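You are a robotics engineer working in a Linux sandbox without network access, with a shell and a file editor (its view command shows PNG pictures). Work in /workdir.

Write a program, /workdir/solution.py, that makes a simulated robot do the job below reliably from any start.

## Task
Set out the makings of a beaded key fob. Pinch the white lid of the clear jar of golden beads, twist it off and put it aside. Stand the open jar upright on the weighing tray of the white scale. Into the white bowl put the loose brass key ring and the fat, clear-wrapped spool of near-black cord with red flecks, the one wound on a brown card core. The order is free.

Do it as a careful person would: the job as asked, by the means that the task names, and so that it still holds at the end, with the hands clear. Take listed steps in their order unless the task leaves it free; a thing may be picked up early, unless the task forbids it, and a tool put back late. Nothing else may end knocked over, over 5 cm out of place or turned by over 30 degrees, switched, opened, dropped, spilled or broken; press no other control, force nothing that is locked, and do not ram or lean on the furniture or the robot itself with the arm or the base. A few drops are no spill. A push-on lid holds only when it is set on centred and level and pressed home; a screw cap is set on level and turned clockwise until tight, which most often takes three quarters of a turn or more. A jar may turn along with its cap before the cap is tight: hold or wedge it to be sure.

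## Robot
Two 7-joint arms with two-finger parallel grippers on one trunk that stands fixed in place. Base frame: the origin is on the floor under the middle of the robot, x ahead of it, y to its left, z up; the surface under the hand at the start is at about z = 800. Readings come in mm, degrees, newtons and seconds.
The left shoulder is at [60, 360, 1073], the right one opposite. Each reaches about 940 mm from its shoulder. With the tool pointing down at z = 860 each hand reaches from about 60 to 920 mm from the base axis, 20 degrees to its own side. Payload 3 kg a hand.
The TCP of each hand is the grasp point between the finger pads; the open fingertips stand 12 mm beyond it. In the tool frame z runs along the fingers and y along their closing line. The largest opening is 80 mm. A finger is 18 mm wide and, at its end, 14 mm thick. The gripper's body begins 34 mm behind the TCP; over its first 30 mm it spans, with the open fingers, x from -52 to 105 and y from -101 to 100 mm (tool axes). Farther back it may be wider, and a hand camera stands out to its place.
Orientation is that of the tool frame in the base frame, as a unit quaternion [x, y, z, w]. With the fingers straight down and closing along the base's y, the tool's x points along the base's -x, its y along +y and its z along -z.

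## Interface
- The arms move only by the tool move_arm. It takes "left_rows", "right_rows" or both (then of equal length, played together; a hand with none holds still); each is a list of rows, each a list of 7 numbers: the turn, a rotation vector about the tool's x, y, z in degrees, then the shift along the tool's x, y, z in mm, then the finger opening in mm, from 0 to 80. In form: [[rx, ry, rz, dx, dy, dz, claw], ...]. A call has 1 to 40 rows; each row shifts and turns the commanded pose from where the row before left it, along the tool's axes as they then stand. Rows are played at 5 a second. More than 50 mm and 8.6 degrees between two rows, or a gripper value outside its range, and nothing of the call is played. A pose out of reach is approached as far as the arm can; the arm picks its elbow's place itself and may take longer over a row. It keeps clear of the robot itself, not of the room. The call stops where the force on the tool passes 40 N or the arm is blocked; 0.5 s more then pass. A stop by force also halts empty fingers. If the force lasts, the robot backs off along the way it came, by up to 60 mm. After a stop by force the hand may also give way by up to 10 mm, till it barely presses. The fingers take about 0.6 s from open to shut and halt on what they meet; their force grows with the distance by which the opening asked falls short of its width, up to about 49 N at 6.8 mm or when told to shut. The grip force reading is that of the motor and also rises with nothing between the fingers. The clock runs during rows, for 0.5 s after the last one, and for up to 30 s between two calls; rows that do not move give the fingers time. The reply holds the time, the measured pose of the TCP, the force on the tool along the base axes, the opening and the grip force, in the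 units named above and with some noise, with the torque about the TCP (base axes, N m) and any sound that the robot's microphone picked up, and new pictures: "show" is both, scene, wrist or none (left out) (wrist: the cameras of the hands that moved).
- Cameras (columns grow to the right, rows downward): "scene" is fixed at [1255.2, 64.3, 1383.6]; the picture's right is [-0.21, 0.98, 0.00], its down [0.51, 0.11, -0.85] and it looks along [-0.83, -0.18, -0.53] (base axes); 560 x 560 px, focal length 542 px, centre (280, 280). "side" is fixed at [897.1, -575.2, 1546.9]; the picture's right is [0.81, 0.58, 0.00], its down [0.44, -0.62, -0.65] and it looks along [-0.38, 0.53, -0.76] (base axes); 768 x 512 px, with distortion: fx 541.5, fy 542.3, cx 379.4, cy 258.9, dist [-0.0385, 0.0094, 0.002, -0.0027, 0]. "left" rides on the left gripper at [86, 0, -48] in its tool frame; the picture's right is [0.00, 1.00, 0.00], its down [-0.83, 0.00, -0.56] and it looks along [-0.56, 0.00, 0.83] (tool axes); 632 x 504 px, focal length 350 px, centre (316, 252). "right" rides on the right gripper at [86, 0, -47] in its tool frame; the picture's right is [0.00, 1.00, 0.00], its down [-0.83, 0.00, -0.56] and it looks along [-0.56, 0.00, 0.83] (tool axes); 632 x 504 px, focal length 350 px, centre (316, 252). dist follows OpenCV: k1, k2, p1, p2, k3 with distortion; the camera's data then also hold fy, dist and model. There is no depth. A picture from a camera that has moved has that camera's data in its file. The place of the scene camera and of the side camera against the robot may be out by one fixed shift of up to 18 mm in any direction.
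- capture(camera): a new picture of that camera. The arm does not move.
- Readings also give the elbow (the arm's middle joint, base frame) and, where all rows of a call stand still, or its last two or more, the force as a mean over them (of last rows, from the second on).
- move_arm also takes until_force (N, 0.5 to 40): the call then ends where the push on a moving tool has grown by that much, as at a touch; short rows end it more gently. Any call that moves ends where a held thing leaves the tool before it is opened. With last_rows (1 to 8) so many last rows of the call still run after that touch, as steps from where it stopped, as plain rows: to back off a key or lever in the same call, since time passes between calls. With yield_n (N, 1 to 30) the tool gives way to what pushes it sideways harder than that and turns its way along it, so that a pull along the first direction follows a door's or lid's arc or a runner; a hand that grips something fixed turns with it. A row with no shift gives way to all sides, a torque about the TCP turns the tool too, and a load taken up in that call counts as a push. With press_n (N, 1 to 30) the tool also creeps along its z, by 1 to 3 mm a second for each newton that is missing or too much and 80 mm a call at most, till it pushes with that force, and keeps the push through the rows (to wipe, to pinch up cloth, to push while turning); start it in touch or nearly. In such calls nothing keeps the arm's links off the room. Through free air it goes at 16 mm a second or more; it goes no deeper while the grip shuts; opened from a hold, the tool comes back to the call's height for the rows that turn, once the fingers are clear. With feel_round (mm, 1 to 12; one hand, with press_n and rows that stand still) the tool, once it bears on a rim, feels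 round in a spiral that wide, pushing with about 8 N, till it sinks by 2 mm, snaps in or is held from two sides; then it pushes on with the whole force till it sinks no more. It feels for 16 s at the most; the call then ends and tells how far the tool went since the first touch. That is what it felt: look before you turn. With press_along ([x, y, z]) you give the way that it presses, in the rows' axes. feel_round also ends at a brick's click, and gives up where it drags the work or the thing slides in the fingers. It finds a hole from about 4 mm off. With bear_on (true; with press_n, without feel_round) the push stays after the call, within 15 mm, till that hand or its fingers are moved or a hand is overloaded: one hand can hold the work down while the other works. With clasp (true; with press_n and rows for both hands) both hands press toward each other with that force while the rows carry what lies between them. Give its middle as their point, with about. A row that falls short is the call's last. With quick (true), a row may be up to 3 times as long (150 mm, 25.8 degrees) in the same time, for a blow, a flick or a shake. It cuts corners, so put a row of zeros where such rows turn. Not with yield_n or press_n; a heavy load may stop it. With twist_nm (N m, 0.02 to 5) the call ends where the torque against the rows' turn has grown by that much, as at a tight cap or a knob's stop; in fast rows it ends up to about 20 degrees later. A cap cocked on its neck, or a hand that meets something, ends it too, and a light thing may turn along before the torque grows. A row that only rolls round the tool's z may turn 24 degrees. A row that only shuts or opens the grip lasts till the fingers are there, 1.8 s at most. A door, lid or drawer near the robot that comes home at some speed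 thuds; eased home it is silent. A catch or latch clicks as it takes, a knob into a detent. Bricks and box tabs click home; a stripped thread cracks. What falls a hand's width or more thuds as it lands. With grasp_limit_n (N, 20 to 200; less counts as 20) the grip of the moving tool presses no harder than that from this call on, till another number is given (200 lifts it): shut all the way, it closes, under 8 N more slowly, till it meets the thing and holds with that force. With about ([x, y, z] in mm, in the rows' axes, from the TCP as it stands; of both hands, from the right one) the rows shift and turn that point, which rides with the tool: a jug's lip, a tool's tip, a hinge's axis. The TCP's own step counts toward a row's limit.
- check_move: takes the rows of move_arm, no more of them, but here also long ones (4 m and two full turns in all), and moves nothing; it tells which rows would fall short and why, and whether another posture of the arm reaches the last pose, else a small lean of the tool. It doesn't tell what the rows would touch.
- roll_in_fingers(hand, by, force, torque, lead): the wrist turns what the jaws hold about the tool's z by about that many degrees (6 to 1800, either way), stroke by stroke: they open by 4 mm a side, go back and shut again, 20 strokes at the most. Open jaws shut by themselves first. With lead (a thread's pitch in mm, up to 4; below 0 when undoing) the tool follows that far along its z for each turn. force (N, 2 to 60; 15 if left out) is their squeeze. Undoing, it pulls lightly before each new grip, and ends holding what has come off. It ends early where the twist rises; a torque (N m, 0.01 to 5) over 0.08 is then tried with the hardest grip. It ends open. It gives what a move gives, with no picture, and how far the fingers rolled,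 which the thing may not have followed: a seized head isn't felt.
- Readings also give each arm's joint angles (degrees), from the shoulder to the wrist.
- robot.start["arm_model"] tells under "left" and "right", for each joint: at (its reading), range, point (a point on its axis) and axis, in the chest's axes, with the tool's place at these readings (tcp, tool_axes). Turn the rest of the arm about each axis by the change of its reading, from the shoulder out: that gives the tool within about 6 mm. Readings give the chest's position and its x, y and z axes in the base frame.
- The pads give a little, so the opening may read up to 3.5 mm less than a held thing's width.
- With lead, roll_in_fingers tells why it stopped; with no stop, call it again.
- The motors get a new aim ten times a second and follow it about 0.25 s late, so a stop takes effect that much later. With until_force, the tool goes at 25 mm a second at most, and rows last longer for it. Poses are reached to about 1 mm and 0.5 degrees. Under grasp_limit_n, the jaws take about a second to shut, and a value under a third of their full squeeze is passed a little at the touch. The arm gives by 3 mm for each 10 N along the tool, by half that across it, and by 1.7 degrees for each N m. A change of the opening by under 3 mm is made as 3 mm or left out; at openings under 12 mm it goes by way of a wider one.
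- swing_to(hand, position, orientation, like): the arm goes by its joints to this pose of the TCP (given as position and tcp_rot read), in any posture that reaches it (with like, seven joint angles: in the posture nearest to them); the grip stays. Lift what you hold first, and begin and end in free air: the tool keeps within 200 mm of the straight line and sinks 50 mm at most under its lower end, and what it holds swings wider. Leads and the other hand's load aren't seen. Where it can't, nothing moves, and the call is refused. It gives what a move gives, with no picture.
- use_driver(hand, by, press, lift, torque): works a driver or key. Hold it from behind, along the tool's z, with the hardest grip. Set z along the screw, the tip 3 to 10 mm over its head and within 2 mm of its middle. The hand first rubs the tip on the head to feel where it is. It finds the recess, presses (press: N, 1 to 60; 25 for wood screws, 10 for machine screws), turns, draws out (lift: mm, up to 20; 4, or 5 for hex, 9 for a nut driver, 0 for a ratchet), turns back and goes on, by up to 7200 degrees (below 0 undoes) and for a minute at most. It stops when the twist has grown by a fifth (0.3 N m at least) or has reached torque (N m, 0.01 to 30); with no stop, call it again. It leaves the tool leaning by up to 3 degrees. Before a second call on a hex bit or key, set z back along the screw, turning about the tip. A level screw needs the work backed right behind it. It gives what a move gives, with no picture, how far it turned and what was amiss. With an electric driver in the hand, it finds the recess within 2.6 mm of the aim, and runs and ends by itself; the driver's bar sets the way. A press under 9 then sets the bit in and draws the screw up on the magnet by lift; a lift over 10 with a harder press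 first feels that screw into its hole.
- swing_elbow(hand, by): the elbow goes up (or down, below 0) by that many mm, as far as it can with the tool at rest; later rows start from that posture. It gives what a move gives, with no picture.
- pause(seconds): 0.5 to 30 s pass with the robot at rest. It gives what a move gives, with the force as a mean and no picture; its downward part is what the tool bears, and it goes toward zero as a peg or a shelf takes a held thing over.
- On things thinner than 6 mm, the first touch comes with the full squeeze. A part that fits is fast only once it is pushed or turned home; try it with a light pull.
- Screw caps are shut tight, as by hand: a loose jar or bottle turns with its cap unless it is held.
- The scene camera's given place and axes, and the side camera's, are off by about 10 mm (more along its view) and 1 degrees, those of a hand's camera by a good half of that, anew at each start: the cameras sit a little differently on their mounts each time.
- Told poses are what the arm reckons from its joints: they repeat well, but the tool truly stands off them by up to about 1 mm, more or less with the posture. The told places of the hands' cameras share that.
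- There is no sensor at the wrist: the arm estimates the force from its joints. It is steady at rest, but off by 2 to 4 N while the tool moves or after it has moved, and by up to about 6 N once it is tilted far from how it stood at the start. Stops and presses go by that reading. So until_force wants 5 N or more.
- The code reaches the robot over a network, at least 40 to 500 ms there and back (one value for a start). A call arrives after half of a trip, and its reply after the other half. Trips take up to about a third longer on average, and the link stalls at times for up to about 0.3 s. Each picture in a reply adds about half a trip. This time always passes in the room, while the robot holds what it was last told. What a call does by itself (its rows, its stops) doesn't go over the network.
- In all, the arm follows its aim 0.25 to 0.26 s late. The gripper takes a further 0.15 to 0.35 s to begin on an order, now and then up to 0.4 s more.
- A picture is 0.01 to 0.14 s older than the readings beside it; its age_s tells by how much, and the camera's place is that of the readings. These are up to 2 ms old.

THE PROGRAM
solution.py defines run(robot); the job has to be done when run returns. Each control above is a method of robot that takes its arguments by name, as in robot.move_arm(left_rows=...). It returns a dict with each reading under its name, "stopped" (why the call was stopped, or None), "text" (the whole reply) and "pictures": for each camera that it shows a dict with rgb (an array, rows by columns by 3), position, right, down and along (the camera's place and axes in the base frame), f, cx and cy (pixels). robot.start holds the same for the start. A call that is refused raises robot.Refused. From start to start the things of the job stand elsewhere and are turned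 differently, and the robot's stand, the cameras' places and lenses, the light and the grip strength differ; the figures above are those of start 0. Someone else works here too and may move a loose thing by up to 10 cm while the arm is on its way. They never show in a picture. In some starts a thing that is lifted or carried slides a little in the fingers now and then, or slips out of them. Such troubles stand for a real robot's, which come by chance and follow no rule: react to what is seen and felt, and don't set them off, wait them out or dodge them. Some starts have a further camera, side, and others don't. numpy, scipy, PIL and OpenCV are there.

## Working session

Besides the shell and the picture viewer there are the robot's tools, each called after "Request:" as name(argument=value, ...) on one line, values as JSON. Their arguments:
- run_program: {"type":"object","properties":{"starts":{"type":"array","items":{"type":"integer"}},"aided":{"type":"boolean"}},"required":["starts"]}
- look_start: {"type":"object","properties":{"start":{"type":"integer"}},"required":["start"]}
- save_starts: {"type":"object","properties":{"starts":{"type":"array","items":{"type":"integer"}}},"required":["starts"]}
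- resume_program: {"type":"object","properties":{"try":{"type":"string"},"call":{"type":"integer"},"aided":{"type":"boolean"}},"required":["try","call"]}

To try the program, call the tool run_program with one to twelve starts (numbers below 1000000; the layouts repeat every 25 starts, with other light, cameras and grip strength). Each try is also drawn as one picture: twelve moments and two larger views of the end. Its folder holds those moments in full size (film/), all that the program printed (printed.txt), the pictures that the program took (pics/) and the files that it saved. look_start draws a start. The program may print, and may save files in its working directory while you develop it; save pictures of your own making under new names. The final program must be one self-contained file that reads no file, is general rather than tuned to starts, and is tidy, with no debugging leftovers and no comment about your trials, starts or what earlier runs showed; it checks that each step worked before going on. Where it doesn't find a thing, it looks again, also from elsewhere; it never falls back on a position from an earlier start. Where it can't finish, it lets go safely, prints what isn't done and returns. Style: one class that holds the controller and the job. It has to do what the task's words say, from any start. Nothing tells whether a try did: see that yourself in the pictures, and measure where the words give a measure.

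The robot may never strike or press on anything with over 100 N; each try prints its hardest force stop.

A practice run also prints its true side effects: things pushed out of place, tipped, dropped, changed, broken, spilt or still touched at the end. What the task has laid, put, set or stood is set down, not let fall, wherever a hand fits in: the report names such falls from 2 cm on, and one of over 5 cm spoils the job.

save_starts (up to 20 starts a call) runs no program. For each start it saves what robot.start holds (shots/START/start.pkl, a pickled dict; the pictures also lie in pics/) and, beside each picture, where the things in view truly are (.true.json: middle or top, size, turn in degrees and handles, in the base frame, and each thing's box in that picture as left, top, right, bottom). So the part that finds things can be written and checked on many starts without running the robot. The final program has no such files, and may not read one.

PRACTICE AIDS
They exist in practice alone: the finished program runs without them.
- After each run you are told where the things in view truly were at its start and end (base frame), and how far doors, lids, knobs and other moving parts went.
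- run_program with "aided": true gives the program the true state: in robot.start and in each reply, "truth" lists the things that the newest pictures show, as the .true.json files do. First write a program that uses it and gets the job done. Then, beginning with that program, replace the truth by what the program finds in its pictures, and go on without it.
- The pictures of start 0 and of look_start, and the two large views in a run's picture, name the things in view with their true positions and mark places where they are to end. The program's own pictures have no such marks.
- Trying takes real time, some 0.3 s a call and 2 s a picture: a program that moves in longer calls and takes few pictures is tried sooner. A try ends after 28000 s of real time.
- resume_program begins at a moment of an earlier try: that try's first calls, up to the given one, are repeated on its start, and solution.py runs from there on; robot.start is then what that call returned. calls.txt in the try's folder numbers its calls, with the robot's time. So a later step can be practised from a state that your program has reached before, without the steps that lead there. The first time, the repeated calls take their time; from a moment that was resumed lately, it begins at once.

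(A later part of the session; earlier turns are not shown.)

```bash
cd /workdir; wc -l dev/core.py dev/wrap.py dev/vw.py; cat dev/build.sh; ls runs | tail -30; sed -n 1,420p dev/core.py
```

```text
  721 dev/core.py
   37 dev/wrap.py
   26 dev/vw.py
  784 total
cat /workdir/dev/core.py /workdir/dev/wrap.py $1 > /workdir/solution.py
008_start1
008_start10
008_start13
008_start2
008_start20
008_start3
008_start4
008_start5
008_start6
008_start8
009_start45
009_start49
009_start56
010_start45
011_start8
012_start8
013_start8
014_start8
015_start57
015_start58
015_start59
015_start60
015_start61
015_start62
015_start63
015_start64
015_start65
015_start66
015_start67
015_start68
"""Set out the makings of a beaded key fob, guided by the two hand cameras.

Lengths are in mm, angles in degrees, places in the robot's base frame.
"""
from types import SimpleNamespace

import cv2
import numpy as np
from scipy.spatial.transform import Rotation

LEFT, RIGHT = 'left', 'right'
SHOULDER = {LEFT: np.array([60.0, 360.0]), RIGHT: np.array([60.0, -360.0])}
REACH = 780.0                           # from the shoulder, with the fingers pointing down
FINGERTIP = 12.0                        # beyond the TCP
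HOVER = 60.0                            # of the TCP over what a close look measures

BENCH = 800.0
AREA = (420.0, 880.0, -620.0, 500.0)    # the bench within reach: x from, x to, y from, y to
PAN = BENCH + 18
BOWL_RIM, BOWL_FLOOR = BENCH + 46, BENCH + 7
LID_TOP, NECK_BAND = 96.0, 77.0         # over the jar's base
LID_GRIP, BODY_GRIP = 92.5, 66.0
LID_HEIGHT = 15.0
SPOOL_RADIUS, SPOOL_LENGTH = 18.0, 68.0
WIDTH = {'closed jar': 49.5, 'lid': 49.5, 'open jar': 58.5, 'ring': 24.0, 'spool': 36.5}

CARRY = BOWL_RIM + 12                   # underside of a load on its way
TRANSIT = BENCH + 130                   # an empty hand passes over the jar
OVERVIEW = BENCH + 330
PARK = {LEFT: (440.0, 460.0), RIGHT: (440.0, -480.0)}
LOOKOUTS = {LEFT: ((520, 230), (520, 30), (520, -150), (650, 230), (520, 400)),
            RIGHT: ((520, -230), (520, -20), (520, -430), (650, -230), (650, -30), (430, -130))}
ATTEMPTS = 6


class KeyFobJob:
    """Controller for the two arms, finders for the things, and the steps of the job."""

    def __init__(self, robot):
        self.robot = robot
        self.now = robot.start
        self.claw = {LEFT: 80.0, RIGHT: 80.0}
        self.load = {LEFT: None, RIGHT: None}
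        self.offset = {}
        self.tint = {}
        self.views = {}
        self.seen = {}
        self.mistakes = []
        self.bench = None
        self.twists_left = 0
        self.lid_laid = self.ring_laid = False

    # ------------------------------------------------------------------ arms

    def pose(self, hand):
        return np.array(self.now[hand + '_position'], float), Rotation.from_quat(self.now[hand + '_tcp_rot'])

    @staticmethod
    def down(yaw):
        return Rotation.from_euler('z', yaw, degrees=True) * Rotation.from_quat([0, 1, 0, 0])

    def facing(self, hand, xy, yaw):
        """Fingers down, leaning outward only as far as the reach demands."""
        out = xy - SHOULDER[hand]
        far = np.linalg.norm(out)
        lean = np.radians(np.clip((far - REACH) / 4, 0, 25))
        return Rotation.from_rotvec(np.array([out[1], -out[0], 0]) / far * lean) * self.down(yaw)

    def play(self, hand, rows, **options):
        """Play rows and tell whether they were cut short. Losing a load is an error."""
        for first in range(0, len(rows), 40):
            part = [[*map(float, row), self.claw[hand]] for row in rows[first:first + 40]]
            self.now = self.robot.move_arm(**{hand + '_rows': part}, **options)
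            self.views.clear()
            load = self.load[hand]
            if load and self.now[hand + '_opening'] < WIDTH[load.name] - 8:
                self.load[hand] = None
                self.seen[load.name].xy = self.pose(hand)[0][:2]
                raise RuntimeError(f'the {load.name} slipped out of the fingers')
            if self.now['stopped']:
                return True
        return False

    def rows_through(self, hand, stops):
        """Rows along straight lines through stops of (position, orientation, mm per row)."""
        position, facing = self.pose(hand)
        rows = []
        for goal, turned, step in stops:
            shift, spin = np.subtract(goal, position), (facing.inv() * turned).as_rotvec()
            swing = 6 if self.load[hand] else 8
            count = int(max(np.linalg.norm(shift) / step, np.degrees(np.linalg.norm(spin)) / swing)) + 1
            for i in range(count):
                axes = facing * Rotation.from_rotvec(spin * i / count)
                rows.append([*np.degrees(spin / count), *axes.inv().apply(shift / count)])
            position, facing = goal, turned
        return rows

    def move(self, hand, goal, facing, via=(), step=45):
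        """Go to a pose, by way of other poses if given, and make sure of having arrived."""
        step = min(step, 25) if self.load[hand] else step
        for _ in range(3):
            position, turned = self.pose(hand)
            if np.linalg.norm(position - goal) < 3 and (turned.inv() * facing).magnitude() < 0.03:
                return
            if self.play(hand, self.rows_through(hand, [(*stop, step) for stop in (*via, (goal, facing))])):
                raise RuntimeError(f'the {hand} hand was stopped on its way')
            via = ()
        if np.linalg.norm(self.pose(hand)[0] - goal) > 6:
            raise RuntimeError(f'the {hand} hand does not reach {np.round(goal)}')

    def rise(self, hand, z):
        position, facing = self.pose(hand)
        self.move(hand, [*position[:2], max(z, position[2])], facing)

    def travel(self, hand, xy, z, yaw):
        """Go to a place over the bench: up, across and down. A load stays as low as it can."""
        position, turned = self.pose(hand)
        facing = self.facing(hand, xy, yaw)
        via = []
        if np.linalg.norm(position[:2] - xy) > 25:
            level = min(z, position[2]) if self.load[hand] else TRANSIT
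            if position[2] < level - 3:
                via.append(([*position[:2], level], turned))
            if z < level - 3:
                via.append(([*xy, level], facing))
        self.move(hand, [*xy, z], facing, via)

    def park(self, hand):
        self.claw[hand] = 80.0
        self.travel(hand, np.array(PARK[hand]), OVERVIEW, 0)

    def lower(self, hand, xy, level, facing, beyond=0.0):
        """Lower the hand to a level, or a little beyond it, ending at a touch. Give the height reached."""
        self.move(hand, [*xy, self.pose(hand)[0][2]], facing)
        for _ in range(2):
            slow_from = min(self.pose(hand)[0][2], level + 8)
            stops = [([*xy, slow_from], facing, 5), ([*xy, level - beyond], facing, 1.2 if beyond else 4)]
            touched = self.play(hand, self.rows_through(hand, stops), until_force=6)
            if not touched or self.pose(hand)[0][2] < level + 4:
                break
        return self.pose(hand)[0][2]

    def fingers(self, hand, opening):
        self.claw[hand] = float(np.clip(opening, 0, 80))
        self.play(hand, [[0] * 6] * 2)

    def grip(self, hand, name):
        """Shut the fingers and check by the width that they hold the thing."""
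        self.fingers(hand, 0)
        width = self.now[hand + '_opening']
        if abs(width - WIDTH[name]) > 4:
            raise RuntimeError(f'the fingers closed to {width:.0f} mm, which is not the {name}')
        position, facing = self.pose(hand)
        self.load[hand] = SimpleNamespace(name=name, origin=position, facing=facing)

    def release(self, hand, opening):
        self.load[hand] = None
        self.fingers(hand, opening)

    def stand(self, hand, xy, level, yaw):
        """Set the load down at the expected level, let go of it and draw the hand up."""
        name = self.load[hand].name
        reached = self.lower(hand, xy, level, self.facing(hand, xy, yaw), beyond=10)
        if not level - 7 < reached < level + 14:
            raise RuntimeError(f'the {name} came to rest {reached - level:.0f} mm off the expected level')
        self.release(hand, WIDTH[name] + 22)
        self.seen[name].xy = xy
        self.rise(hand, reached + HOVER)

    def clear_hands(self):
        """Put whatever is held back where it came from, then clear the hands."""
        for hand in (LEFT, RIGHT):
            for _ in range(2):
                try:
                    load = self.load[hand]
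                    if load:
                        over = max(self.pose(hand)[0][2], load.origin[2] + HOVER)
                        self.rise(hand, over)
                        self.move(hand, [*load.origin[:2], over], load.facing)
                        self.lower(hand, load.origin[:2], load.origin[2], load.facing, beyond=10)
                        self.seen[load.name].xy = load.origin[:2]
                    self.release(hand, self.now[hand + '_opening'] + 20)
                    self.rise(hand, TRANSIT + 30)
                    self.park(hand)
                    break
                except (RuntimeError, self.robot.Refused) as trouble:
                    print(f'While clearing the {hand} hand: {trouble}.')

    # -------------------------------------------------------------- pictures

    def look(self, hand):
        """A picture from the hand's camera; a new one if anything has moved since the last."""
        if hand not in self.views:
            picture = self.robot.capture(camera=hand)['pictures'][hand]
            self.views[hand] = self.study(hand, picture, self.pose(hand)[1])
        return self.views[hand]

    def study(self, hand, picture, facing):
        """Turn a picture into maps of blueness and redness against the bench, and of lightness."""
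        log = np.log(cv2.GaussianBlur(picture['rgb'].astype(np.float32), (0, 0), 0.7) + 4)
        maps = np.dstack([log[..., 2] - log[..., :2].mean(2), log[..., 0] - log[..., 1], log.mean(2)])
        eye = np.asarray(picture['position'], float) + facing.apply([*self.offset.get(hand, (0, 0)), 0])
        view = SimpleNamespace(picture=picture, maps=maps, eye=eye, last_row=int(picture['cy'] + 0.286 * picture['f']))
        plan = self.plan(view, BENCH, AREA, 4.0)
        colours = np.stack([plan.blue[plan.seen], plan.red[plan.seen]], 1)
        tint = self.tint.get(hand)
        if tint is None:
            middle = plan.seen & (np.abs(plan.xy[..., 0] - 665) < 95)
            tint = np.array([np.percentile(plan.blue[middle], 35), np.median(plan.red[middle])])
        for _ in range(4):
            near = np.abs(colours - tint).max(1) < 0.07
            if near.sum() > 300:
                tint = np.median(colours[near], 0)
        self.tint.setdefault(hand, tint)
        maps[..., :2] -= tint
        return view

    @staticmethod
    def project(view, points):
        picture, ray = view.picture, np.asarray(points, float) - view.eye
        depth = np.maximum(ray @ picture['along'], 1e-3)
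        pixels = [picture['cx'] + picture['f'] * (ray @ picture['right']) / depth,
                  picture['cy'] + picture['f'] * (ray @ picture['down']) / depth]
        return np.clip(np.stack(pixels, -1), -2000, 2000).astype(np.float32)

    def sample(self, view, points):
        """The maps' values at a grid of points. The rows that show the fingers count as unseen."""
        u, v = np.moveaxis(self.project(view, points), -1, 0).copy()
        blue, red, light = np.moveaxis(cv2.remap(view.maps, u, v, cv2.INTER_LINEAR, None, cv2.BORDER_REPLICATE), -1, 0)
        seen = (u >= 0) & (u <= view.maps.shape[1] - 1) & (v >= 0) & (v <= view.last_row)
        return SimpleNamespace(blue=blue, red=red, light=light, seen=seen, xy=points[..., :2])

    def plan(self, view, z, box, step, pad=0):
        """The picture as it falls on a level plane."""
        x, y = np.mgrid[box[0] - pad:box[1] + pad:step, box[2] - pad:box[3] + pad:step]
        return self.sample(view, np.dstack([x, y, np.full(x.shape, float(z))]))

    def rings(self, view, xy, z, radii):
        """The picture as it falls on level circles round a point."""
        spokes = np.outer(radii, np.exp(2j * np.pi * np.arange(48) / 48))
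        return self.sample(view, np.dstack([xy[0] + spokes.real, xy[1] + spokes.imag, np.full(spokes.shape, float(z))]))

    def column(self, view, xy, low, high, radius):
        """The pixels that an upright cylinder covers."""
        rim = radius * np.exp(2j * np.pi * np.arange(24) / 24)
        points = [(xy[0] + p.real, xy[1] + p.imag, z) for p in rim for z in (low, high)]
        mask = np.zeros(view.maps.shape[:2], np.uint8)
        cv2.fillConvexPoly(mask, cv2.convexHull(np.round(self.project(view, points)).astype(np.int32)), 1)
        mask[view.last_row:] = 0
        return mask > 0

    @staticmethod
    def around(xy, half):
        return xy[0] - half, xy[0] + half, xy[1] - half, xy[1] + half

    @staticmethod
    def share(flags, where):
        return float(flags[where].mean()) if where.any() else 0.0

    @staticmethod
    def foreign(plan):
        """How far the colour is from the bench's; over 1 is something else."""
        return np.hypot(plan.blue / 0.10, plan.red / 0.06)

    @staticmethod
    def peaks(score, margin, spacing, least, count=12):
        """The highest local maxima of a score map, away from its margin."""
        top = (score >= cv2.dilate(score, np.ones((spacing | 1, spacing | 1)))) & (score > least)
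        cells = np.argwhere(top[margin:-margin, margin:-margin]) + margin
        return sorted(map(tuple, cells), key=lambda cell: -score[cell])[:count]

    def circles(self, view, z, smallest, largest, box, step, least=0.45):
        """Centres of level circles at height z, clearest first, found by edges that face one point."""
        margin = int(largest / step) + 3
        plan = self.plan(view, z, box, step, margin * step)
        edges = 0
        for layer, weight in ((plan.blue, 1.5), (plan.red, 1.5), (plan.light, 1.0)):
            layer = cv2.GaussianBlur(layer * weight, (0, 0), 1.0)
            edges = edges + (cv2.Sobel(layer, -1, 0, 1) + 1j * cv2.Sobel(layer, -1, 1, 0)) ** 2 / 64
        size = np.abs(edges) + 1e-9
        edges = edges / (size + 0.04 * np.sqrt(size)) * plan.seen
        i, j = np.mgrid[-margin:margin + 1, -margin:margin + 1]
        score = np.zeros(edges.shape, np.float32)
        for radius in np.arange(smallest, largest + 0.1, step):
            band = np.exp(-0.5 * ((np.hypot(i, j) - radius / step) / 0.6) ** 2)
            kernel = band / band.sum() * np.exp(2j * np.arctan2(j, i))
            fit = sum(cv2.filter2D(np.float32(part(edges)), -1, np.float32(part(kernel))) for part in (np.real, np.imag))
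            score = np.maximum(score, fit)
        for i, j in self.peaks(score, margin, int(0.6 * smallest / step), least):
            weight = np.maximum(score[i - 1:i + 2, j - 1:j + 2] - 0.8 * score[i, j], 0)
            yield np.tensordot(weight, plan.xy[i - 1:i + 2, j - 1:j + 2]) / weight.sum()

    # --------------------------------------------------------------- finders
    # Each yields likely sightings, best first: the place xy, the height z to hover over and a yaw for the hand.

    def white_disc(self, view, xy, z):
        face = self.rings(view, xy, z, [5, 11, 17])
        white = self.share((face.blue > 0.1) & (np.abs(face.red + 0.04) < 0.09), face.seen)
        return white > 0.55 and np.std(face.blue[face.seen]) < 0.045

    def yaw_clear_of(self, xy, name, within):
        """The yaw that keeps the hand's long side square to the way to a near neighbour."""
        way = self.seen[name].xy - xy if name in self.seen else np.array([within, 0])
        return float(np.clip(np.degrees(np.arctan2(way[1], way[0])), -135, 135)) if np.linalg.norm(way) < within else 0.0

    def on_scale(self, xy):
        return 'scale' in self.seen and np.linalg.norm(xy - self.seen['scale'].xy) < 75

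    def find_closed_jar(self, view, box, step):
        top = BENCH + LID_TOP
        for xy in self.circles(view, top, 22, 27, box, step):
            body = self.column(view, xy, BENCH + 4, BENCH + 58, 25) & ~self.column(view, xy, top - 21, top, 27)
            if self.white_disc(view, xy, top) and self.share(view.maps[..., 0] < -0.18, body) > 0.1:
                yield SimpleNamespace(xy=xy, z=top, yaw=0.0)

    def find_lid(self, view, box, step):
        top = BENCH + LID_HEIGHT
        for xy in self.circles(view, top, 22, 27, box, step, 0.5):
            beyond = self.rings(view, xy, top, [36])
            if self.white_disc(view, xy, top) and self.share(self.foreign(beyond) < 1.2, beyond.seen) > 0.4:
                yield SimpleNamespace(xy=xy, z=top, yaw=self.yaw_clear_of(xy, 'open jar', 150))

    def find_open_jar(self, view, box, step):
        for base in (PAN, BENCH):
            z = base + NECK_BAND
            for xy in self.circles(view, z, 21, 28, box, step):
                band, inside = self.rings(view, xy, z, [22.5, 24, 25.5]), self.rings(view, xy, z, [6, 12, 17])
                if (self.on_scale(xy) == (base == PAN)
                        and self.share(band.blue.max(0) > 0.08, band.seen[1]) > 0.42
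                        and self.share(inside.blue < -0.15, inside.seen) > 0.1
                        and self.share(view.maps[..., 0] < -0.18, self.column(view, xy, base + 4, base + 58, 25)) > 0.2):
                    yield SimpleNamespace(xy=xy, z=z, yaw=-20.0)

    def find_bowl(self, view, box, step):
        for xy in self.circles(view, BOWL_RIM, 50, 58, box, step, 0.25 * step):
            wall = self.rings(view, xy, BOWL_RIM, [42, 48])
            if self.share((wall.blue > 0.1) & (wall.red < 0), wall.seen) > 0.6:
                yield SimpleNamespace(xy=xy, z=BOWL_RIM, yaw=self.yaw_clear_of(xy, 'open jar', 155))

    def find_ring(self, view, box, step):
        z, margin = BENCH + 2, int(20 / step)
        plan = self.plan(view, z, box, step, margin * step)
        r = np.hypot(*np.mgrid[-margin:margin + 1, -margin:margin + 1]) * step
        wire, rest = np.abs(r - 11) < 2, (r < 6) | ((r > 16) & (r < 20))
        score = cv2.filter2D(np.clip(-plan.blue, -0.3, 0.5) * plan.seen, -1, wire / wire.sum() - rest / rest.sum())
        for cell in self.peaks(score, margin, margin, 0.05):
            xy = plan.xy[cell]
            metal, hole, beyond = (self.rings(view, xy, z, radii) for radii in ([9.5, 11, 12.5], [2, 5], [18]))
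            blue, red = np.median(hole.blue), np.median(hole.red)
            plain = (np.abs(beyond.blue - blue) < 0.08) & (np.abs(beyond.red - red) < 0.06)
            empty = np.std(hole.light) < 0.15 and np.median(hole.light) > np.median(beyond.light) - 0.28
            if (abs(blue) < 0.09 and metal.seen.mean() > 0.9 and plain.mean() > 0.5 and empty
                    and np.mean(metal.blue.min(0) < blue - 0.1) >= 0.6):
                yield SimpleNamespace(xy=xy, z=z, yaw=self.yaw_clear_of(xy, 'bowl', 170))

    def find_spool(self, view, box, step):
        """The fat spool of near-black cord on a brown core. Less is asked of one near where it was last."""
        def near_last(spool):
            return 'spool' in self.seen and np.linalg.norm(spool.xy - self.seen['spool'].xy) < 110

        yield from filter(near_last, self.standing_spools(view, box, step))
        lying = sorted(self.lying_spools(view, box, step), key=lambda spool: -spool.merit)
        yield from (spool for spool in lying if spool.merit > (1.2 if near_last(spool) else 1.65))

    def standing_spools(self, view, box, step):
        """Brown rings round a dark hole."""
        top = BENCH + SPOOL_LENGTH
        for xy in self.circles(view, top, 11, 17, box, step, 0.35):
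            hole, core, beyond = (self.rings(view, xy, top, radii) for radii in ([3, 6, 8], [11.5, 13, 14.5], [28]))
            red = np.median(hole.red)
            if (core.seen.all() and np.median(hole.light) < np.median(beyond.light) - 0.5 and red < 0.035
                    and np.mean(core.red.max(0) > max(red + 0.04, 0.05)) > 0.6):
                yield SimpleNamespace(xy=xy, z=top, yaw=0.0, upright=True)

    def lying_spools(self, view, box, step):
        """Bars of the spool's size, rated by their cord, their core and the bare bench round them."""
        margin = int(76 / step)
        plan = self.plan(view, BENCH + SPOOL_RADIUS, box, step, margin * step)
        odd = np.clip(self.foreign(plan) - 0.5, 0, 1)
        bare = np.float32((odd < 0.2) & plan.seen)
        lit, weight = (cv2.GaussianBlur(layer, (0, 0), 30 / step) for layer in (plan.light * bare, bare))
        dark = plan.light < lit / (weight + 1e-6) - 0.55
        cord = dark & (plan.blue > -0.05) & (plan.blue < 0.22) & (plan.red > -0.04)
        core = (plan.blue < 0.03) & (plan.blue > -0.25) & (plan.red > 0.06)
        body = np.float32(np.maximum(odd, dark) * plan.seen)
        clear = cv2.erode(np.uint8(body < 0.4), np.ones((int(10 / step),) * 2)) * plan.seen
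        x, y = np.mgrid[-margin:margin + 1, -margin:margin + 1] * step

        def bar(yaw, length, width):
            turned = (x + 1j * y) * np.exp(-1j * np.radians(yaw))
            return (np.abs(turned.real) <= length / 2) & (np.abs(turned.imag) <= width / 2)

        yaws = np.arange(-90, 90, 5 * step)
        fits = []
        for yaw in yaws:
            inside, border = bar(yaw, 66, 32), bar(yaw, 106, 62) & ~bar(yaw, 90, 44)
            fits.append(cv2.filter2D(body, -1, inside / inside.sum() - 0.6 * border / border.sum()))
        score = np.max(fits, 0)
        for i, j in self.peaks(score, margin, int(30 / step), 0.45, 40):
            yaw = float(yaws[np.argmax([fit[i, j] for fit in fits])])
            cut, whole = np.s_[i - margin:i + margin + 1, j - margin:j + margin + 1], bar(yaw, 84, 32)
            cord_share, core_share = cord[cut][bar(yaw, 60, 28)].mean(), core[cut][whole].mean()
            room = clear[cut][np.abs(np.hypot(x, y) - 63) < 13].mean()
            merit = score[i, j] + 0.7 * room + min(cord_share, 0.3) + 2 * min(core_share, 0.08)
            if cord_share > 0.15 and plan.seen[cut][whole].mean() > 0.8:
                axis = np.exp(1j * np.radians(yaw))
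                along = ((x + 1j * y) / axis).real
                core_is_near = np.sum(along * whole * (1.0 * cord[cut] - core[cut])) > 0
                # The wrap stands out past the core's end, with a flap to one side: aim at the middle of it all.
                aim = axis * (-18 + 6j if core_is_near else 2 - 6j)
                yield SimpleNamespace(xy=plan.xy[i, j] + [aim.real, aim.imag], z=BENCH + SPOOL_LENGTH, yaw=yaw,
                                      upright=False, merit=merit)

    def find_scale(self, view, box, step):
        """The middle of the weighing tray, which lies toward the end away from the display."""
        plan = self.plan(view, PAN, box, 3.0)
        white = np.uint8((plan.blue > 0.1) & (plan.red < 0.02) & plan.seen)
        white = cv2.morphologyEx(white, cv2.MORPH_CLOSE, np.ones((3, 3)))
        white = cv2.morphologyEx(white, cv2.MORPH_OPEN, cv2.getStructuringElement(cv2.MORPH_ELLIPSE, (15, 15)))
        for contour in cv2.findContours(white, cv2.RETR_EXTERNAL, cv2.CHAIN_APPROX_NONE)[0]:
```

```bash
cd /workdir; sed -n 420,730p dev/core.py; cat dev/wrap.py dev/vw.py
```

```text
        for contour in cv2.findContours(white, cv2.RETR_EXTERNAL, cv2.CHAIN_APPROX_NONE)[0]:
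            corners = cv2.boxPoints(cv2.minAreaRect(contour))[:, ::-1] * 3.0 + plan.xy[0, 0]
            short, long = sorted((corners[1] - corners[0], corners[2] - corners[1]), key=np.linalg.norm)
            width, length = np.linalg.norm(short), np.linalg.norm(long)
            if 150 < width < 190 and 195 < length < 240 and 9 * cv2.contourArea(contour) > 0.65 * width * length:
                middle, axis = corners.mean(0), long / length
                ends = [np.median(self.rings(view, middle + way * 84 * axis, PAN, [3, 7]).red) for way in (1, -1)]
                away = np.sign(ends[0] - ends[1]) if abs(ends[0] - ends[1]) > 0.03 else 0
                yield SimpleNamespace(xy=middle + 18 * away * axis, z=PAN, yaw=0.0)

    # ------------------------------------------------------------- searching

    def spot(self, hand, name, near=None, within=30):
        """Look for a thing from where the hand is: all over the bench, or closely near a place."""
        finder = getattr(self, 'find_' + name.replace(' ', '_'))
        box, step = (AREA, 2.0) if near is None else (self.around(near, within), 1.0)
        for thing in finder(self.look(hand), box, step):
            if sum(other == name and np.linalg.norm(thing.xy - xy) < 20 for other, xy in self.mistakes) < 2:
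                self.seen[name] = thing
                return thing
        return None

    def search(self, hand, *names):
        """Look from one lookout after another until one of the things is found, and give its name."""
        lookouts = np.array(LOOKOUTS[hand], float)
        if names[0] in self.seen:
            lookouts = sorted(lookouts, key=lambda xy: np.linalg.norm(xy + [100, 0] - self.seen[names[0]].xy))
        for xy in lookouts:
            self.travel(hand, xy, OVERVIEW, 0)
            for name in names:
                if self.spot(hand, name):
                    return name
        raise RuntimeError(f'the {names[0]} is not to be seen')

    def sight(self, hand, name, yaw=None, z=None):
        """Hover over a thing until a close look confirms its place; search if it has gone."""
        if name not in self.seen:
            self.search(hand, name)
        for _ in range(7):
            thought = self.seen[name]
            self.travel(hand, thought.xy, z or thought.z + HOVER, thought.yaw if yaw is None else yaw)
            thing = self.spot(hand, name, thought.xy)
            if not thing:
                self.mistakes.append((name, thought.xy))
                self.search(hand, name)
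            elif np.linalg.norm(thing.xy - thought.xy) < 14:
                return thing
        raise RuntimeError(f'the place of the {name} could not be confirmed')

    def calibrate(self, hand, name):
        """Find how the camera sits on its mount by looking at one thing with the wrist turned both ways."""
        if hand in self.offset:
            return
        places = [self.sight(hand, name, yaw).xy for yaw in (40, -40)]
        axes = [self.down(yaw).as_matrix()[:2, :2] for yaw in (40, -40)]
        self.offset[hand] = np.linalg.solve(axes[0] - axes[1], places[1] - places[0])
        place = self.seen[name].xy = places[1] + axes[1] @ self.offset[hand]
        if np.linalg.norm(self.offset[hand]) > 18 or np.linalg.norm(self.sight(hand, name).xy - place) > 4:
            del self.offset[hand]
            raise RuntimeError(f'the looks at the {name} do not agree')

    def map_bench(self):
        """Note how much bare bench there is round every point on the right hand's side."""
        self.travel(RIGHT, np.array(LOOKOUTS[RIGHT][0], float), OVERVIEW, 0)
        self.bench = self.plan(self.look(RIGHT), BENCH, AREA, 3.0)
        steps = cv2.morphologyEx(cv2.medianBlur(self.bench.light.copy(), 3), cv2.MORPH_GRADIENT, np.ones((3, 3)))
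        bare = (cv2.blur(self.foreign(self.bench), (2, 2)) < 1.1) & (steps < 0.2) & self.bench.seen
        self.bench.room = 3.0 * cv2.distanceTransform(np.uint8(bare), cv2.DIST_L2, 5)

    def distance_from(self, xy):
        return np.linalg.norm(self.bench.xy - xy, axis=-1)

    def room_at(self, xy):
        return self.bench.room.flat[np.argmin(self.distance_from(xy))]

    def free_place(self, cost):
        """The place of least cost among those with room for a hand, within the right arm's reach."""
        cost = cost - np.minimum(self.bench.room, 80) + 5 * np.maximum(self.distance_from(SHOULDER[RIGHT]) - REACH + 40, 0)
        cost = np.where(self.bench.room > 40, cost, np.inf)
        if not np.isfinite(cost.min()):
            raise RuntimeError('no free place was found on the bench')
        return self.bench.xy[np.unravel_index(np.argmin(cost), cost.shape)]

    # --------------------------------------------------------------- the lid

    def lid_is_aside(self):
        return self.lid_laid and bool(self.search(RIGHT, 'lid'))

    def put_lid_aside(self):
        self.map_bench()
        lid_is_off = self.search(RIGHT, 'closed jar', 'open jar') == 'open jar'
        for name in ('spool', 'bowl'):
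            self.spot(RIGHT, name)
        if lid_is_off:
            lid = self.sight(RIGHT, 'lid')
            self.lower(RIGHT, lid.xy, BENCH + FINGERTIP + 1.5, self.facing(RIGHT, lid.xy, lid.yaw))
            self.grip(RIGHT, 'lid')
            self.rise(RIGHT, BENCH + LID_TOP + 20)
        else:
            self.calibrate(RIGHT, 'closed jar')
            if not self.twists_left:
                self.loosen_lid()
            self.unscrew_lid()
        place = self.place_for_lid()
        self.travel(RIGHT, place, self.pose(RIGHT)[0][2], 0)
        self.move(RIGHT, [*place, CARRY + FINGERTIP], self.down(0))
        self.stand(RIGHT, place, BENCH + FINGERTIP + 0.5, 0)
        self.lid_laid = True

    def place_for_jar(self):
        """Where both hands reach it."""
        from_left = self.distance_from(SHOULDER[LEFT])
        return self.free_place(0.05 * from_left + np.maximum(from_left - REACH + 40, 0)
                               + np.maximum(self.bench.xy[..., 1] + 60, 0))

    def place_for_lid(self):
        """Near the jar, but out of the way of the hands and of what they will carry."""
        jar = self.distance_from(self.seen['open jar'].xy)
        cost = 0.1 * jar + 2 * np.maximum(150 - jar, 0)
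        if 'bowl' in self.seen:
            cost += 2 * np.maximum(165 - self.distance_from(self.seen['bowl'].xy), 0)
        if 'bowl' in self.seen and 'spool' in self.seen:
            way = np.linspace(self.seen['spool'].xy, self.seen['bowl'].xy, 12)
            cost += 0.5 * np.maximum(100 - np.min([self.distance_from(xy) for xy in way], 0), 0)
        return self.free_place(cost)

    def pinch_lid(self, yaw):
        self.claw[RIGHT] = 80.0
        xy = self.sight(RIGHT, 'closed jar').xy
        if self.lower(RIGHT, xy, BENCH + LID_GRIP, self.down(yaw)) > BENCH + LID_GRIP + 4:
            raise RuntimeError('a finger came down on the lid')
        self.grip(RIGHT, 'closed jar')
        return xy

    def loosen_lid(self):
        """Offer the jar to the left hand, break the lid loose, and stand the jar where both hands reach."""
        place = self.place_for_jar()
        self.pinch_lid(0)
        self.rise(RIGHT, CARRY + LID_GRIP + 3)
        tilt = Rotation.from_euler('x', 40, degrees=True)
        side = tilt * Rotation.from_matrix([[0, 1, 0], [0, 0, -1], [-1, 0, 0]])
        body, way = np.array([*place, BENCH + 120]), side.apply([0, 0, 1])
        self.move(RIGHT, body + tilt.apply([0, 0, 67]), tilt * self.down(30))
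        self.move(LEFT, body - 70 * way, side, [(body - 110 * way + [0, 0, 30], side)])
        try:
            self.move(LEFT, body - way, side, step=10)
            self.grip(LEFT, 'open jar')
            if self.play(RIGHT, [[0, 0, -6, 0, 0, -0.06]] * 20):
                raise RuntimeError('the lid did not turn')
            self.twists_left = 2
        finally:
            self.release(LEFT, 80)
            self.move(LEFT, body - 110 * way, side)
            self.park(LEFT)
        self.move(RIGHT, [*place, BENCH + LID_GRIP + 30], self.down(0), [([*place, CARRY + LID_GRIP], self.down(40))])
        self.stand(RIGHT, place, BENCH + LID_GRIP + 1, 0)

    def unscrew_lid(self):
        """Turn the loosened lid off while pressing, so that the bench holds the jar still."""
        xy = self.pinch_lid(-110)
        self.twists_left -= 1
        self.play(RIGHT, [[0] * 6] * 8 + [[0, 0, -8.4, 0, 0, 0]] * 30, press_n=25)
        self.move(RIGHT, [*xy, BENCH + LID_GRIP + 45], self.pose(RIGHT)[1])
        self.load[RIGHT].facing = self.pose(RIGHT)[1]
        if not self.spot(RIGHT, 'open jar', xy, 8):
            raise RuntimeError('the lid has not come off')
        self.load[RIGHT].name = 'lid'
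        self.seen['lid'] = SimpleNamespace(xy=xy, z=BENCH + LID_HEIGHT, yaw=0.0)

    # --------------------------------------------------------------- the jar

    def jar_is_on_scale(self):
        self.park(RIGHT)
        self.search(LEFT, 'scale')
        jar = self.spot(LEFT, 'open jar', self.seen['scale'].xy, 50)
        return bool(jar) and np.linalg.norm(jar.xy - self.seen['scale'].xy) < 35

    def stand_jar_on_scale(self):
        if 'open jar' in self.seen and np.linalg.norm(self.seen['open jar'].xy - SHOULDER[LEFT]) > REACH:
            self.park(LEFT)
            self.map_bench()
            self.carry_jar(RIGHT, self.place_for_jar(), BENCH)
            self.park(RIGHT)
        self.carry_jar(LEFT, self.seen['scale'].xy, PAN)

    def carry_jar(self, hand, place, surface):
        self.claw[hand] = 80.0
        self.calibrate(hand, 'open jar')
        jar = self.sight(hand, 'open jar')
        level = jar.z - NECK_BAND + BODY_GRIP
        if self.lower(hand, jar.xy, level, self.down(jar.yaw)) > level + 4:
            raise RuntimeError('a finger came down on the jar')
        self.grip(hand, 'open jar')
        self.rise(hand, CARRY + BODY_GRIP)
        self.travel(hand, place, CARRY + BODY_GRIP, 0)
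        self.stand(hand, place, surface + BODY_GRIP, 0)

    # ---------------------------------------------------- the ring and spool

    def bowl_contents(self):
        """The shares of the bowl's middle that look golden and dark."""
        self.park(LEFT)
        self.claw[RIGHT] = 80.0
        xy = self.sight(RIGHT, 'bowl').xy
        view = self.look(RIGHT)
        inside, wall = self.rings(view, xy, BOWL_RIM - 16, np.arange(2, 46, 1.5)), self.rings(view, xy, BOWL_RIM, [46, 50])
        floor = self.rings(view, xy, BOWL_FLOOR + 3, np.arange(2, 30, 1.5))
        dark = (inside.light < np.median(wall.light) - 0.6) & (inside.blue > -0.15)
        gold = (floor.blue < -0.1) & (floor.light > np.median(wall.light) - 0.9)
        return self.share(gold, floor.seen), self.share(dark, inside.seen)

    def ring_is_in_bowl(self):
        gold, dark = self.bowl_contents()
        self.ring_laid = self.ring_laid if dark > 0.12 else gold > 0.015
        return self.ring_laid

    def put_ring_in_bowl(self):
        self.search(RIGHT, 'ring')
        self.claw[RIGHT] = 48.0
        ring = self.sight(RIGHT, 'ring')
        facing = self.facing(RIGHT, ring.xy, ring.yaw)
        if self.lower(RIGHT, ring.xy, BENCH + FINGERTIP, facing, beyond=7) > BENCH + FINGERTIP + 2.5:
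            raise RuntimeError('the hand met something beside the ring')
        self.play(RIGHT, [[0, 0, 0, 0, 0, -0.8]])
        self.grip(RIGHT, 'ring')
        self.lay_in_bowl(CARRY + FINGERTIP - 3, BOWL_FLOOR + FINGERTIP + 8, 0)
        self.ring_laid = True

    def spool_is_in_bowl(self):
        return self.bowl_contents()[1] > 0.12

    def put_spool_in_bowl(self):
        self.search(RIGHT, 'spool')
        self.claw[RIGHT] = 80.0
        spool = self.sight(RIGHT, 'spool')
        if spool.upright:
            return self.tip_spool(spool.xy)
        level = BENCH + SPOOL_RADIUS + 2
        reached = self.lower(RIGHT, spool.xy, level, self.facing(RIGHT, spool.xy, spool.yaw))
        if reached > level + 9:
            raise RuntimeError('the hand met something beside the spool')
        self.grip(RIGHT, 'spool')
        self.lay_in_bowl(CARRY + reached - BENCH, BOWL_RIM - 9 + reached - level, 12)

    def tip_spool(self, xy):
        """Lay a standing spool down toward free bench: take it with the hand leaning one way, and lean the other."""
        self.map_bench()
        ways = {yaw: self.down(yaw).apply([1, 0, 0])[:2] for yaw in range(-120, 121, 30)}
        yaw = max(ways, key=lambda yaw: min(self.room_at(xy + far * ways[yaw]) for far in (60, 110, 160)))
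        before, after = (self.down(yaw) * Rotation.from_euler('y', lean, degrees=True) for lean in (35, -30))
        spool, level = self.sight(RIGHT, 'spool', yaw), BENCH + SPOOL_LENGTH - 6
        self.lower(RIGHT, spool.xy, level, before)
        self.grip(RIGHT, 'spool')
        self.rise(RIGHT, level + 8)
        spool.xy = spool.xy + 50 * ways[yaw]
        self.lower(RIGHT, spool.xy, level - 20, after, beyond=10)
        self.release(RIGHT, 80)
        self.rise(RIGHT, level + HOVER)

    def lay_in_bowl(self, carry, level, beyond):
        """Carry the load to the bowl, as it stands now, and lay it on the bottom."""
        self.rise(RIGHT, carry)
        before, bowl = self.seen['bowl'], self.sight(RIGHT, 'bowl', z=carry)
        if np.linalg.norm(bowl.xy - before.xy) < 10:
            bowl = self.seen['bowl'] = before
        reached = self.lower(RIGHT, bowl.xy, level, self.facing(RIGHT, bowl.xy, bowl.yaw), beyond)
        if reached > BOWL_RIM + 14:
            raise RuntimeError('the load came down on the rim of the bowl')
        self.release(RIGHT, self.now[RIGHT + '_opening'] + 9)
        self.rise(RIGHT, BOWL_RIM + HOVER)

    # --------------------------------------------------------------- the job

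    def achieve(self, is_done, action):
        """Check, act and check again, clearing the hands after any trouble."""
        for attempt in range(ATTEMPTS + 1):
            self.mistakes.clear()
            try:
                if is_done():
                    return True
                if attempt < ATTEMPTS:
                    action()
            except (RuntimeError, self.robot.Refused) as trouble:
                print(f'Trouble: {trouble}.')
                self.clear_hands()
        return False

    def run(self):
        steps = {'the lid twisted off and put aside': (self.lid_is_aside, self.put_lid_aside),
                 'the open jar on the scale': (self.jar_is_on_scale, self.stand_jar_on_scale),
                 'the key ring in the bowl': (self.ring_is_in_bowl, self.put_ring_in_bowl),
                 'the spool in the bowl': (self.spool_is_in_bowl, self.put_spool_in_bowl)}
        self.clear_hands()
        done = [goal for goal, step in steps.items() if self.achieve(*step)]
        still_done = [goal for goal in done if self.achieve(*steps[goal])]
        self.clear_hands()
        for goal in steps:
            print('Done:' if goal in still_done else 'Not done:', goal)


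def run(robot):
    KeyFobJob(robot).run()


# ---- development wrapper (logging only)
import pickle, builtins, time, traceback
_log = open('log.txt', 'a', buffering=1)
def _say(*a): _log.write(' '.join(str(x) for x in a) + '\n')
def print(*a):
    _say('PRINT', *a); builtins.print(*a)
class _Proxy:
    def __init__(s, robot): s.r = robot; s.start = robot.start; s.Refused = robot.Refused; s.n = 0; s.calls = 0; s.job = None
    def move_arm(s, **k):
        rep = s.r.move_arm(**k); s.calls += 1
        h = 'left' if 'left_rows' in k else 'right'
        e = (Rotation.from_quat(rep[h + '_tcp_rot']) * Rotation.from_quat([0, 1, 0, 0])).as_euler('xyz', degrees=True)
        who = [f.name for f in traceback.extract_stack()[:-2]][-3:]
        _say('#%d %.1f' % (s.calls, rep['t']), h[0], '.'.join(who), len(k[h + '_rows']), rep[h + '_position'], np.round(e).astype(int).tolist(), 'F', rep[h + '_wrist_force'], 'o', rep[h + '_opening'], rep[h + '_grip_force'], (rep['stopped'] or '')[:90])
        return rep
    def capture(s, camera):
        rep = s.r.capture(camera=camera); s.calls += 1; s.n += 1
        p, R = s.job.pose(camera)
        pic = dict(rep['pictures'][camera]); pic['rgb'] = cv2.imencode('.png', pic['rgb'])[1]
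        pickle.dump(dict(pic=pic, cam=camera, pose=(p, R.as_matrix()), offset=s.job.offset.get(camera), tint=s.job.tint.get(camera), seen=dict(s.job.seen), load=s.job.load[camera] and s.job.load[camera].name), open('view_%03d.pkl' % s.calls, 'wb'))
        _say('#%d look' % s.calls, camera[0])
        return rep
def _traced(name):
    f = getattr(KeyFobJob, name)
    def g(self, *a, **k):
        out = f(self, *a, **k)
        show = {q: (np.round(v, 2).tolist() if not isinstance(v, bool) else v) for q, v in vars(out).items()} if isinstance(out, SimpleNamespace) else out
        _say('     ', name, [x for x in a if isinstance(x, str)], '->', show, np.round(self.offset.get(a[0], 0), 1) if name == 'calibrate' else '')
        return out
    setattr(KeyFobJob, name, g)
for _n in ('spot', 'calibrate', 'free_place', 'bowl_contents'): _traced(_n)
def run(robot):
    np.set_printoptions(suppress=True, precision=3)
    proxy = _Proxy(robot); job = proxy.job = KeyFobJob(proxy)
    globals().get('_main', KeyFobJob.run)(job)
import pickle,glob,sys,cv2,numpy as np,os
from types import SimpleNamespace as NS
from scipy.spatial.transform import Rotation as Rot
import core
def load(run,n):
    f=glob.glob(f'/workdir/runs/{run}/view_{int(n):03d}.pkl')[0]
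    d=pickle.load(open(f,'rb')); d['pic']['rgb']=cv2.imdecode(d['pic']['rgb'],1); d['name']=f.split('/')[-2]+' #'+str(n); return d
def job(d,mod=core):
    J=mod.KeyFobJob(NS(start={})); J.seen=dict(d['seen'])
    if d['offset'] is not None: J.offset[d['cam']]=d['offset']
    if d['tint'] is not None: J.tint[d['cam']]=d['tint']
    v=J.study(d['cam'],d['pic'],Rot.from_matrix(d['pose'][1])); J.look=lambda h:v
    return J,v
def allviews(pat):
    for f in sorted(glob.glob(f'/workdir/runs/{pat}/view_*.pkl')): yield load(f.split('/')[-2],f[-7:-4])
def grid(ims,n=3,out='/tmp/a.png'):
    ims=list(ims)
    while len(ims)%n: ims.append(ims[0]*0)
    cv2.imwrite(out,np.vstack([np.hstack(ims[i:i+n]) for i in range(0,len(ims),n)]))
if __name__=='__main__':
    ims=[]
    for a in sys.argv[1:]:
        run,ns=a.split(':')
        for n in ns.split(','):
            d=load(run,n); im=d['pic']['rgb'][...,::-1].copy(); cv2.putText(im,d['name'],(4,16),0,0.5,(0,255,255),1); ims.append(im)
    grid(ims)
```

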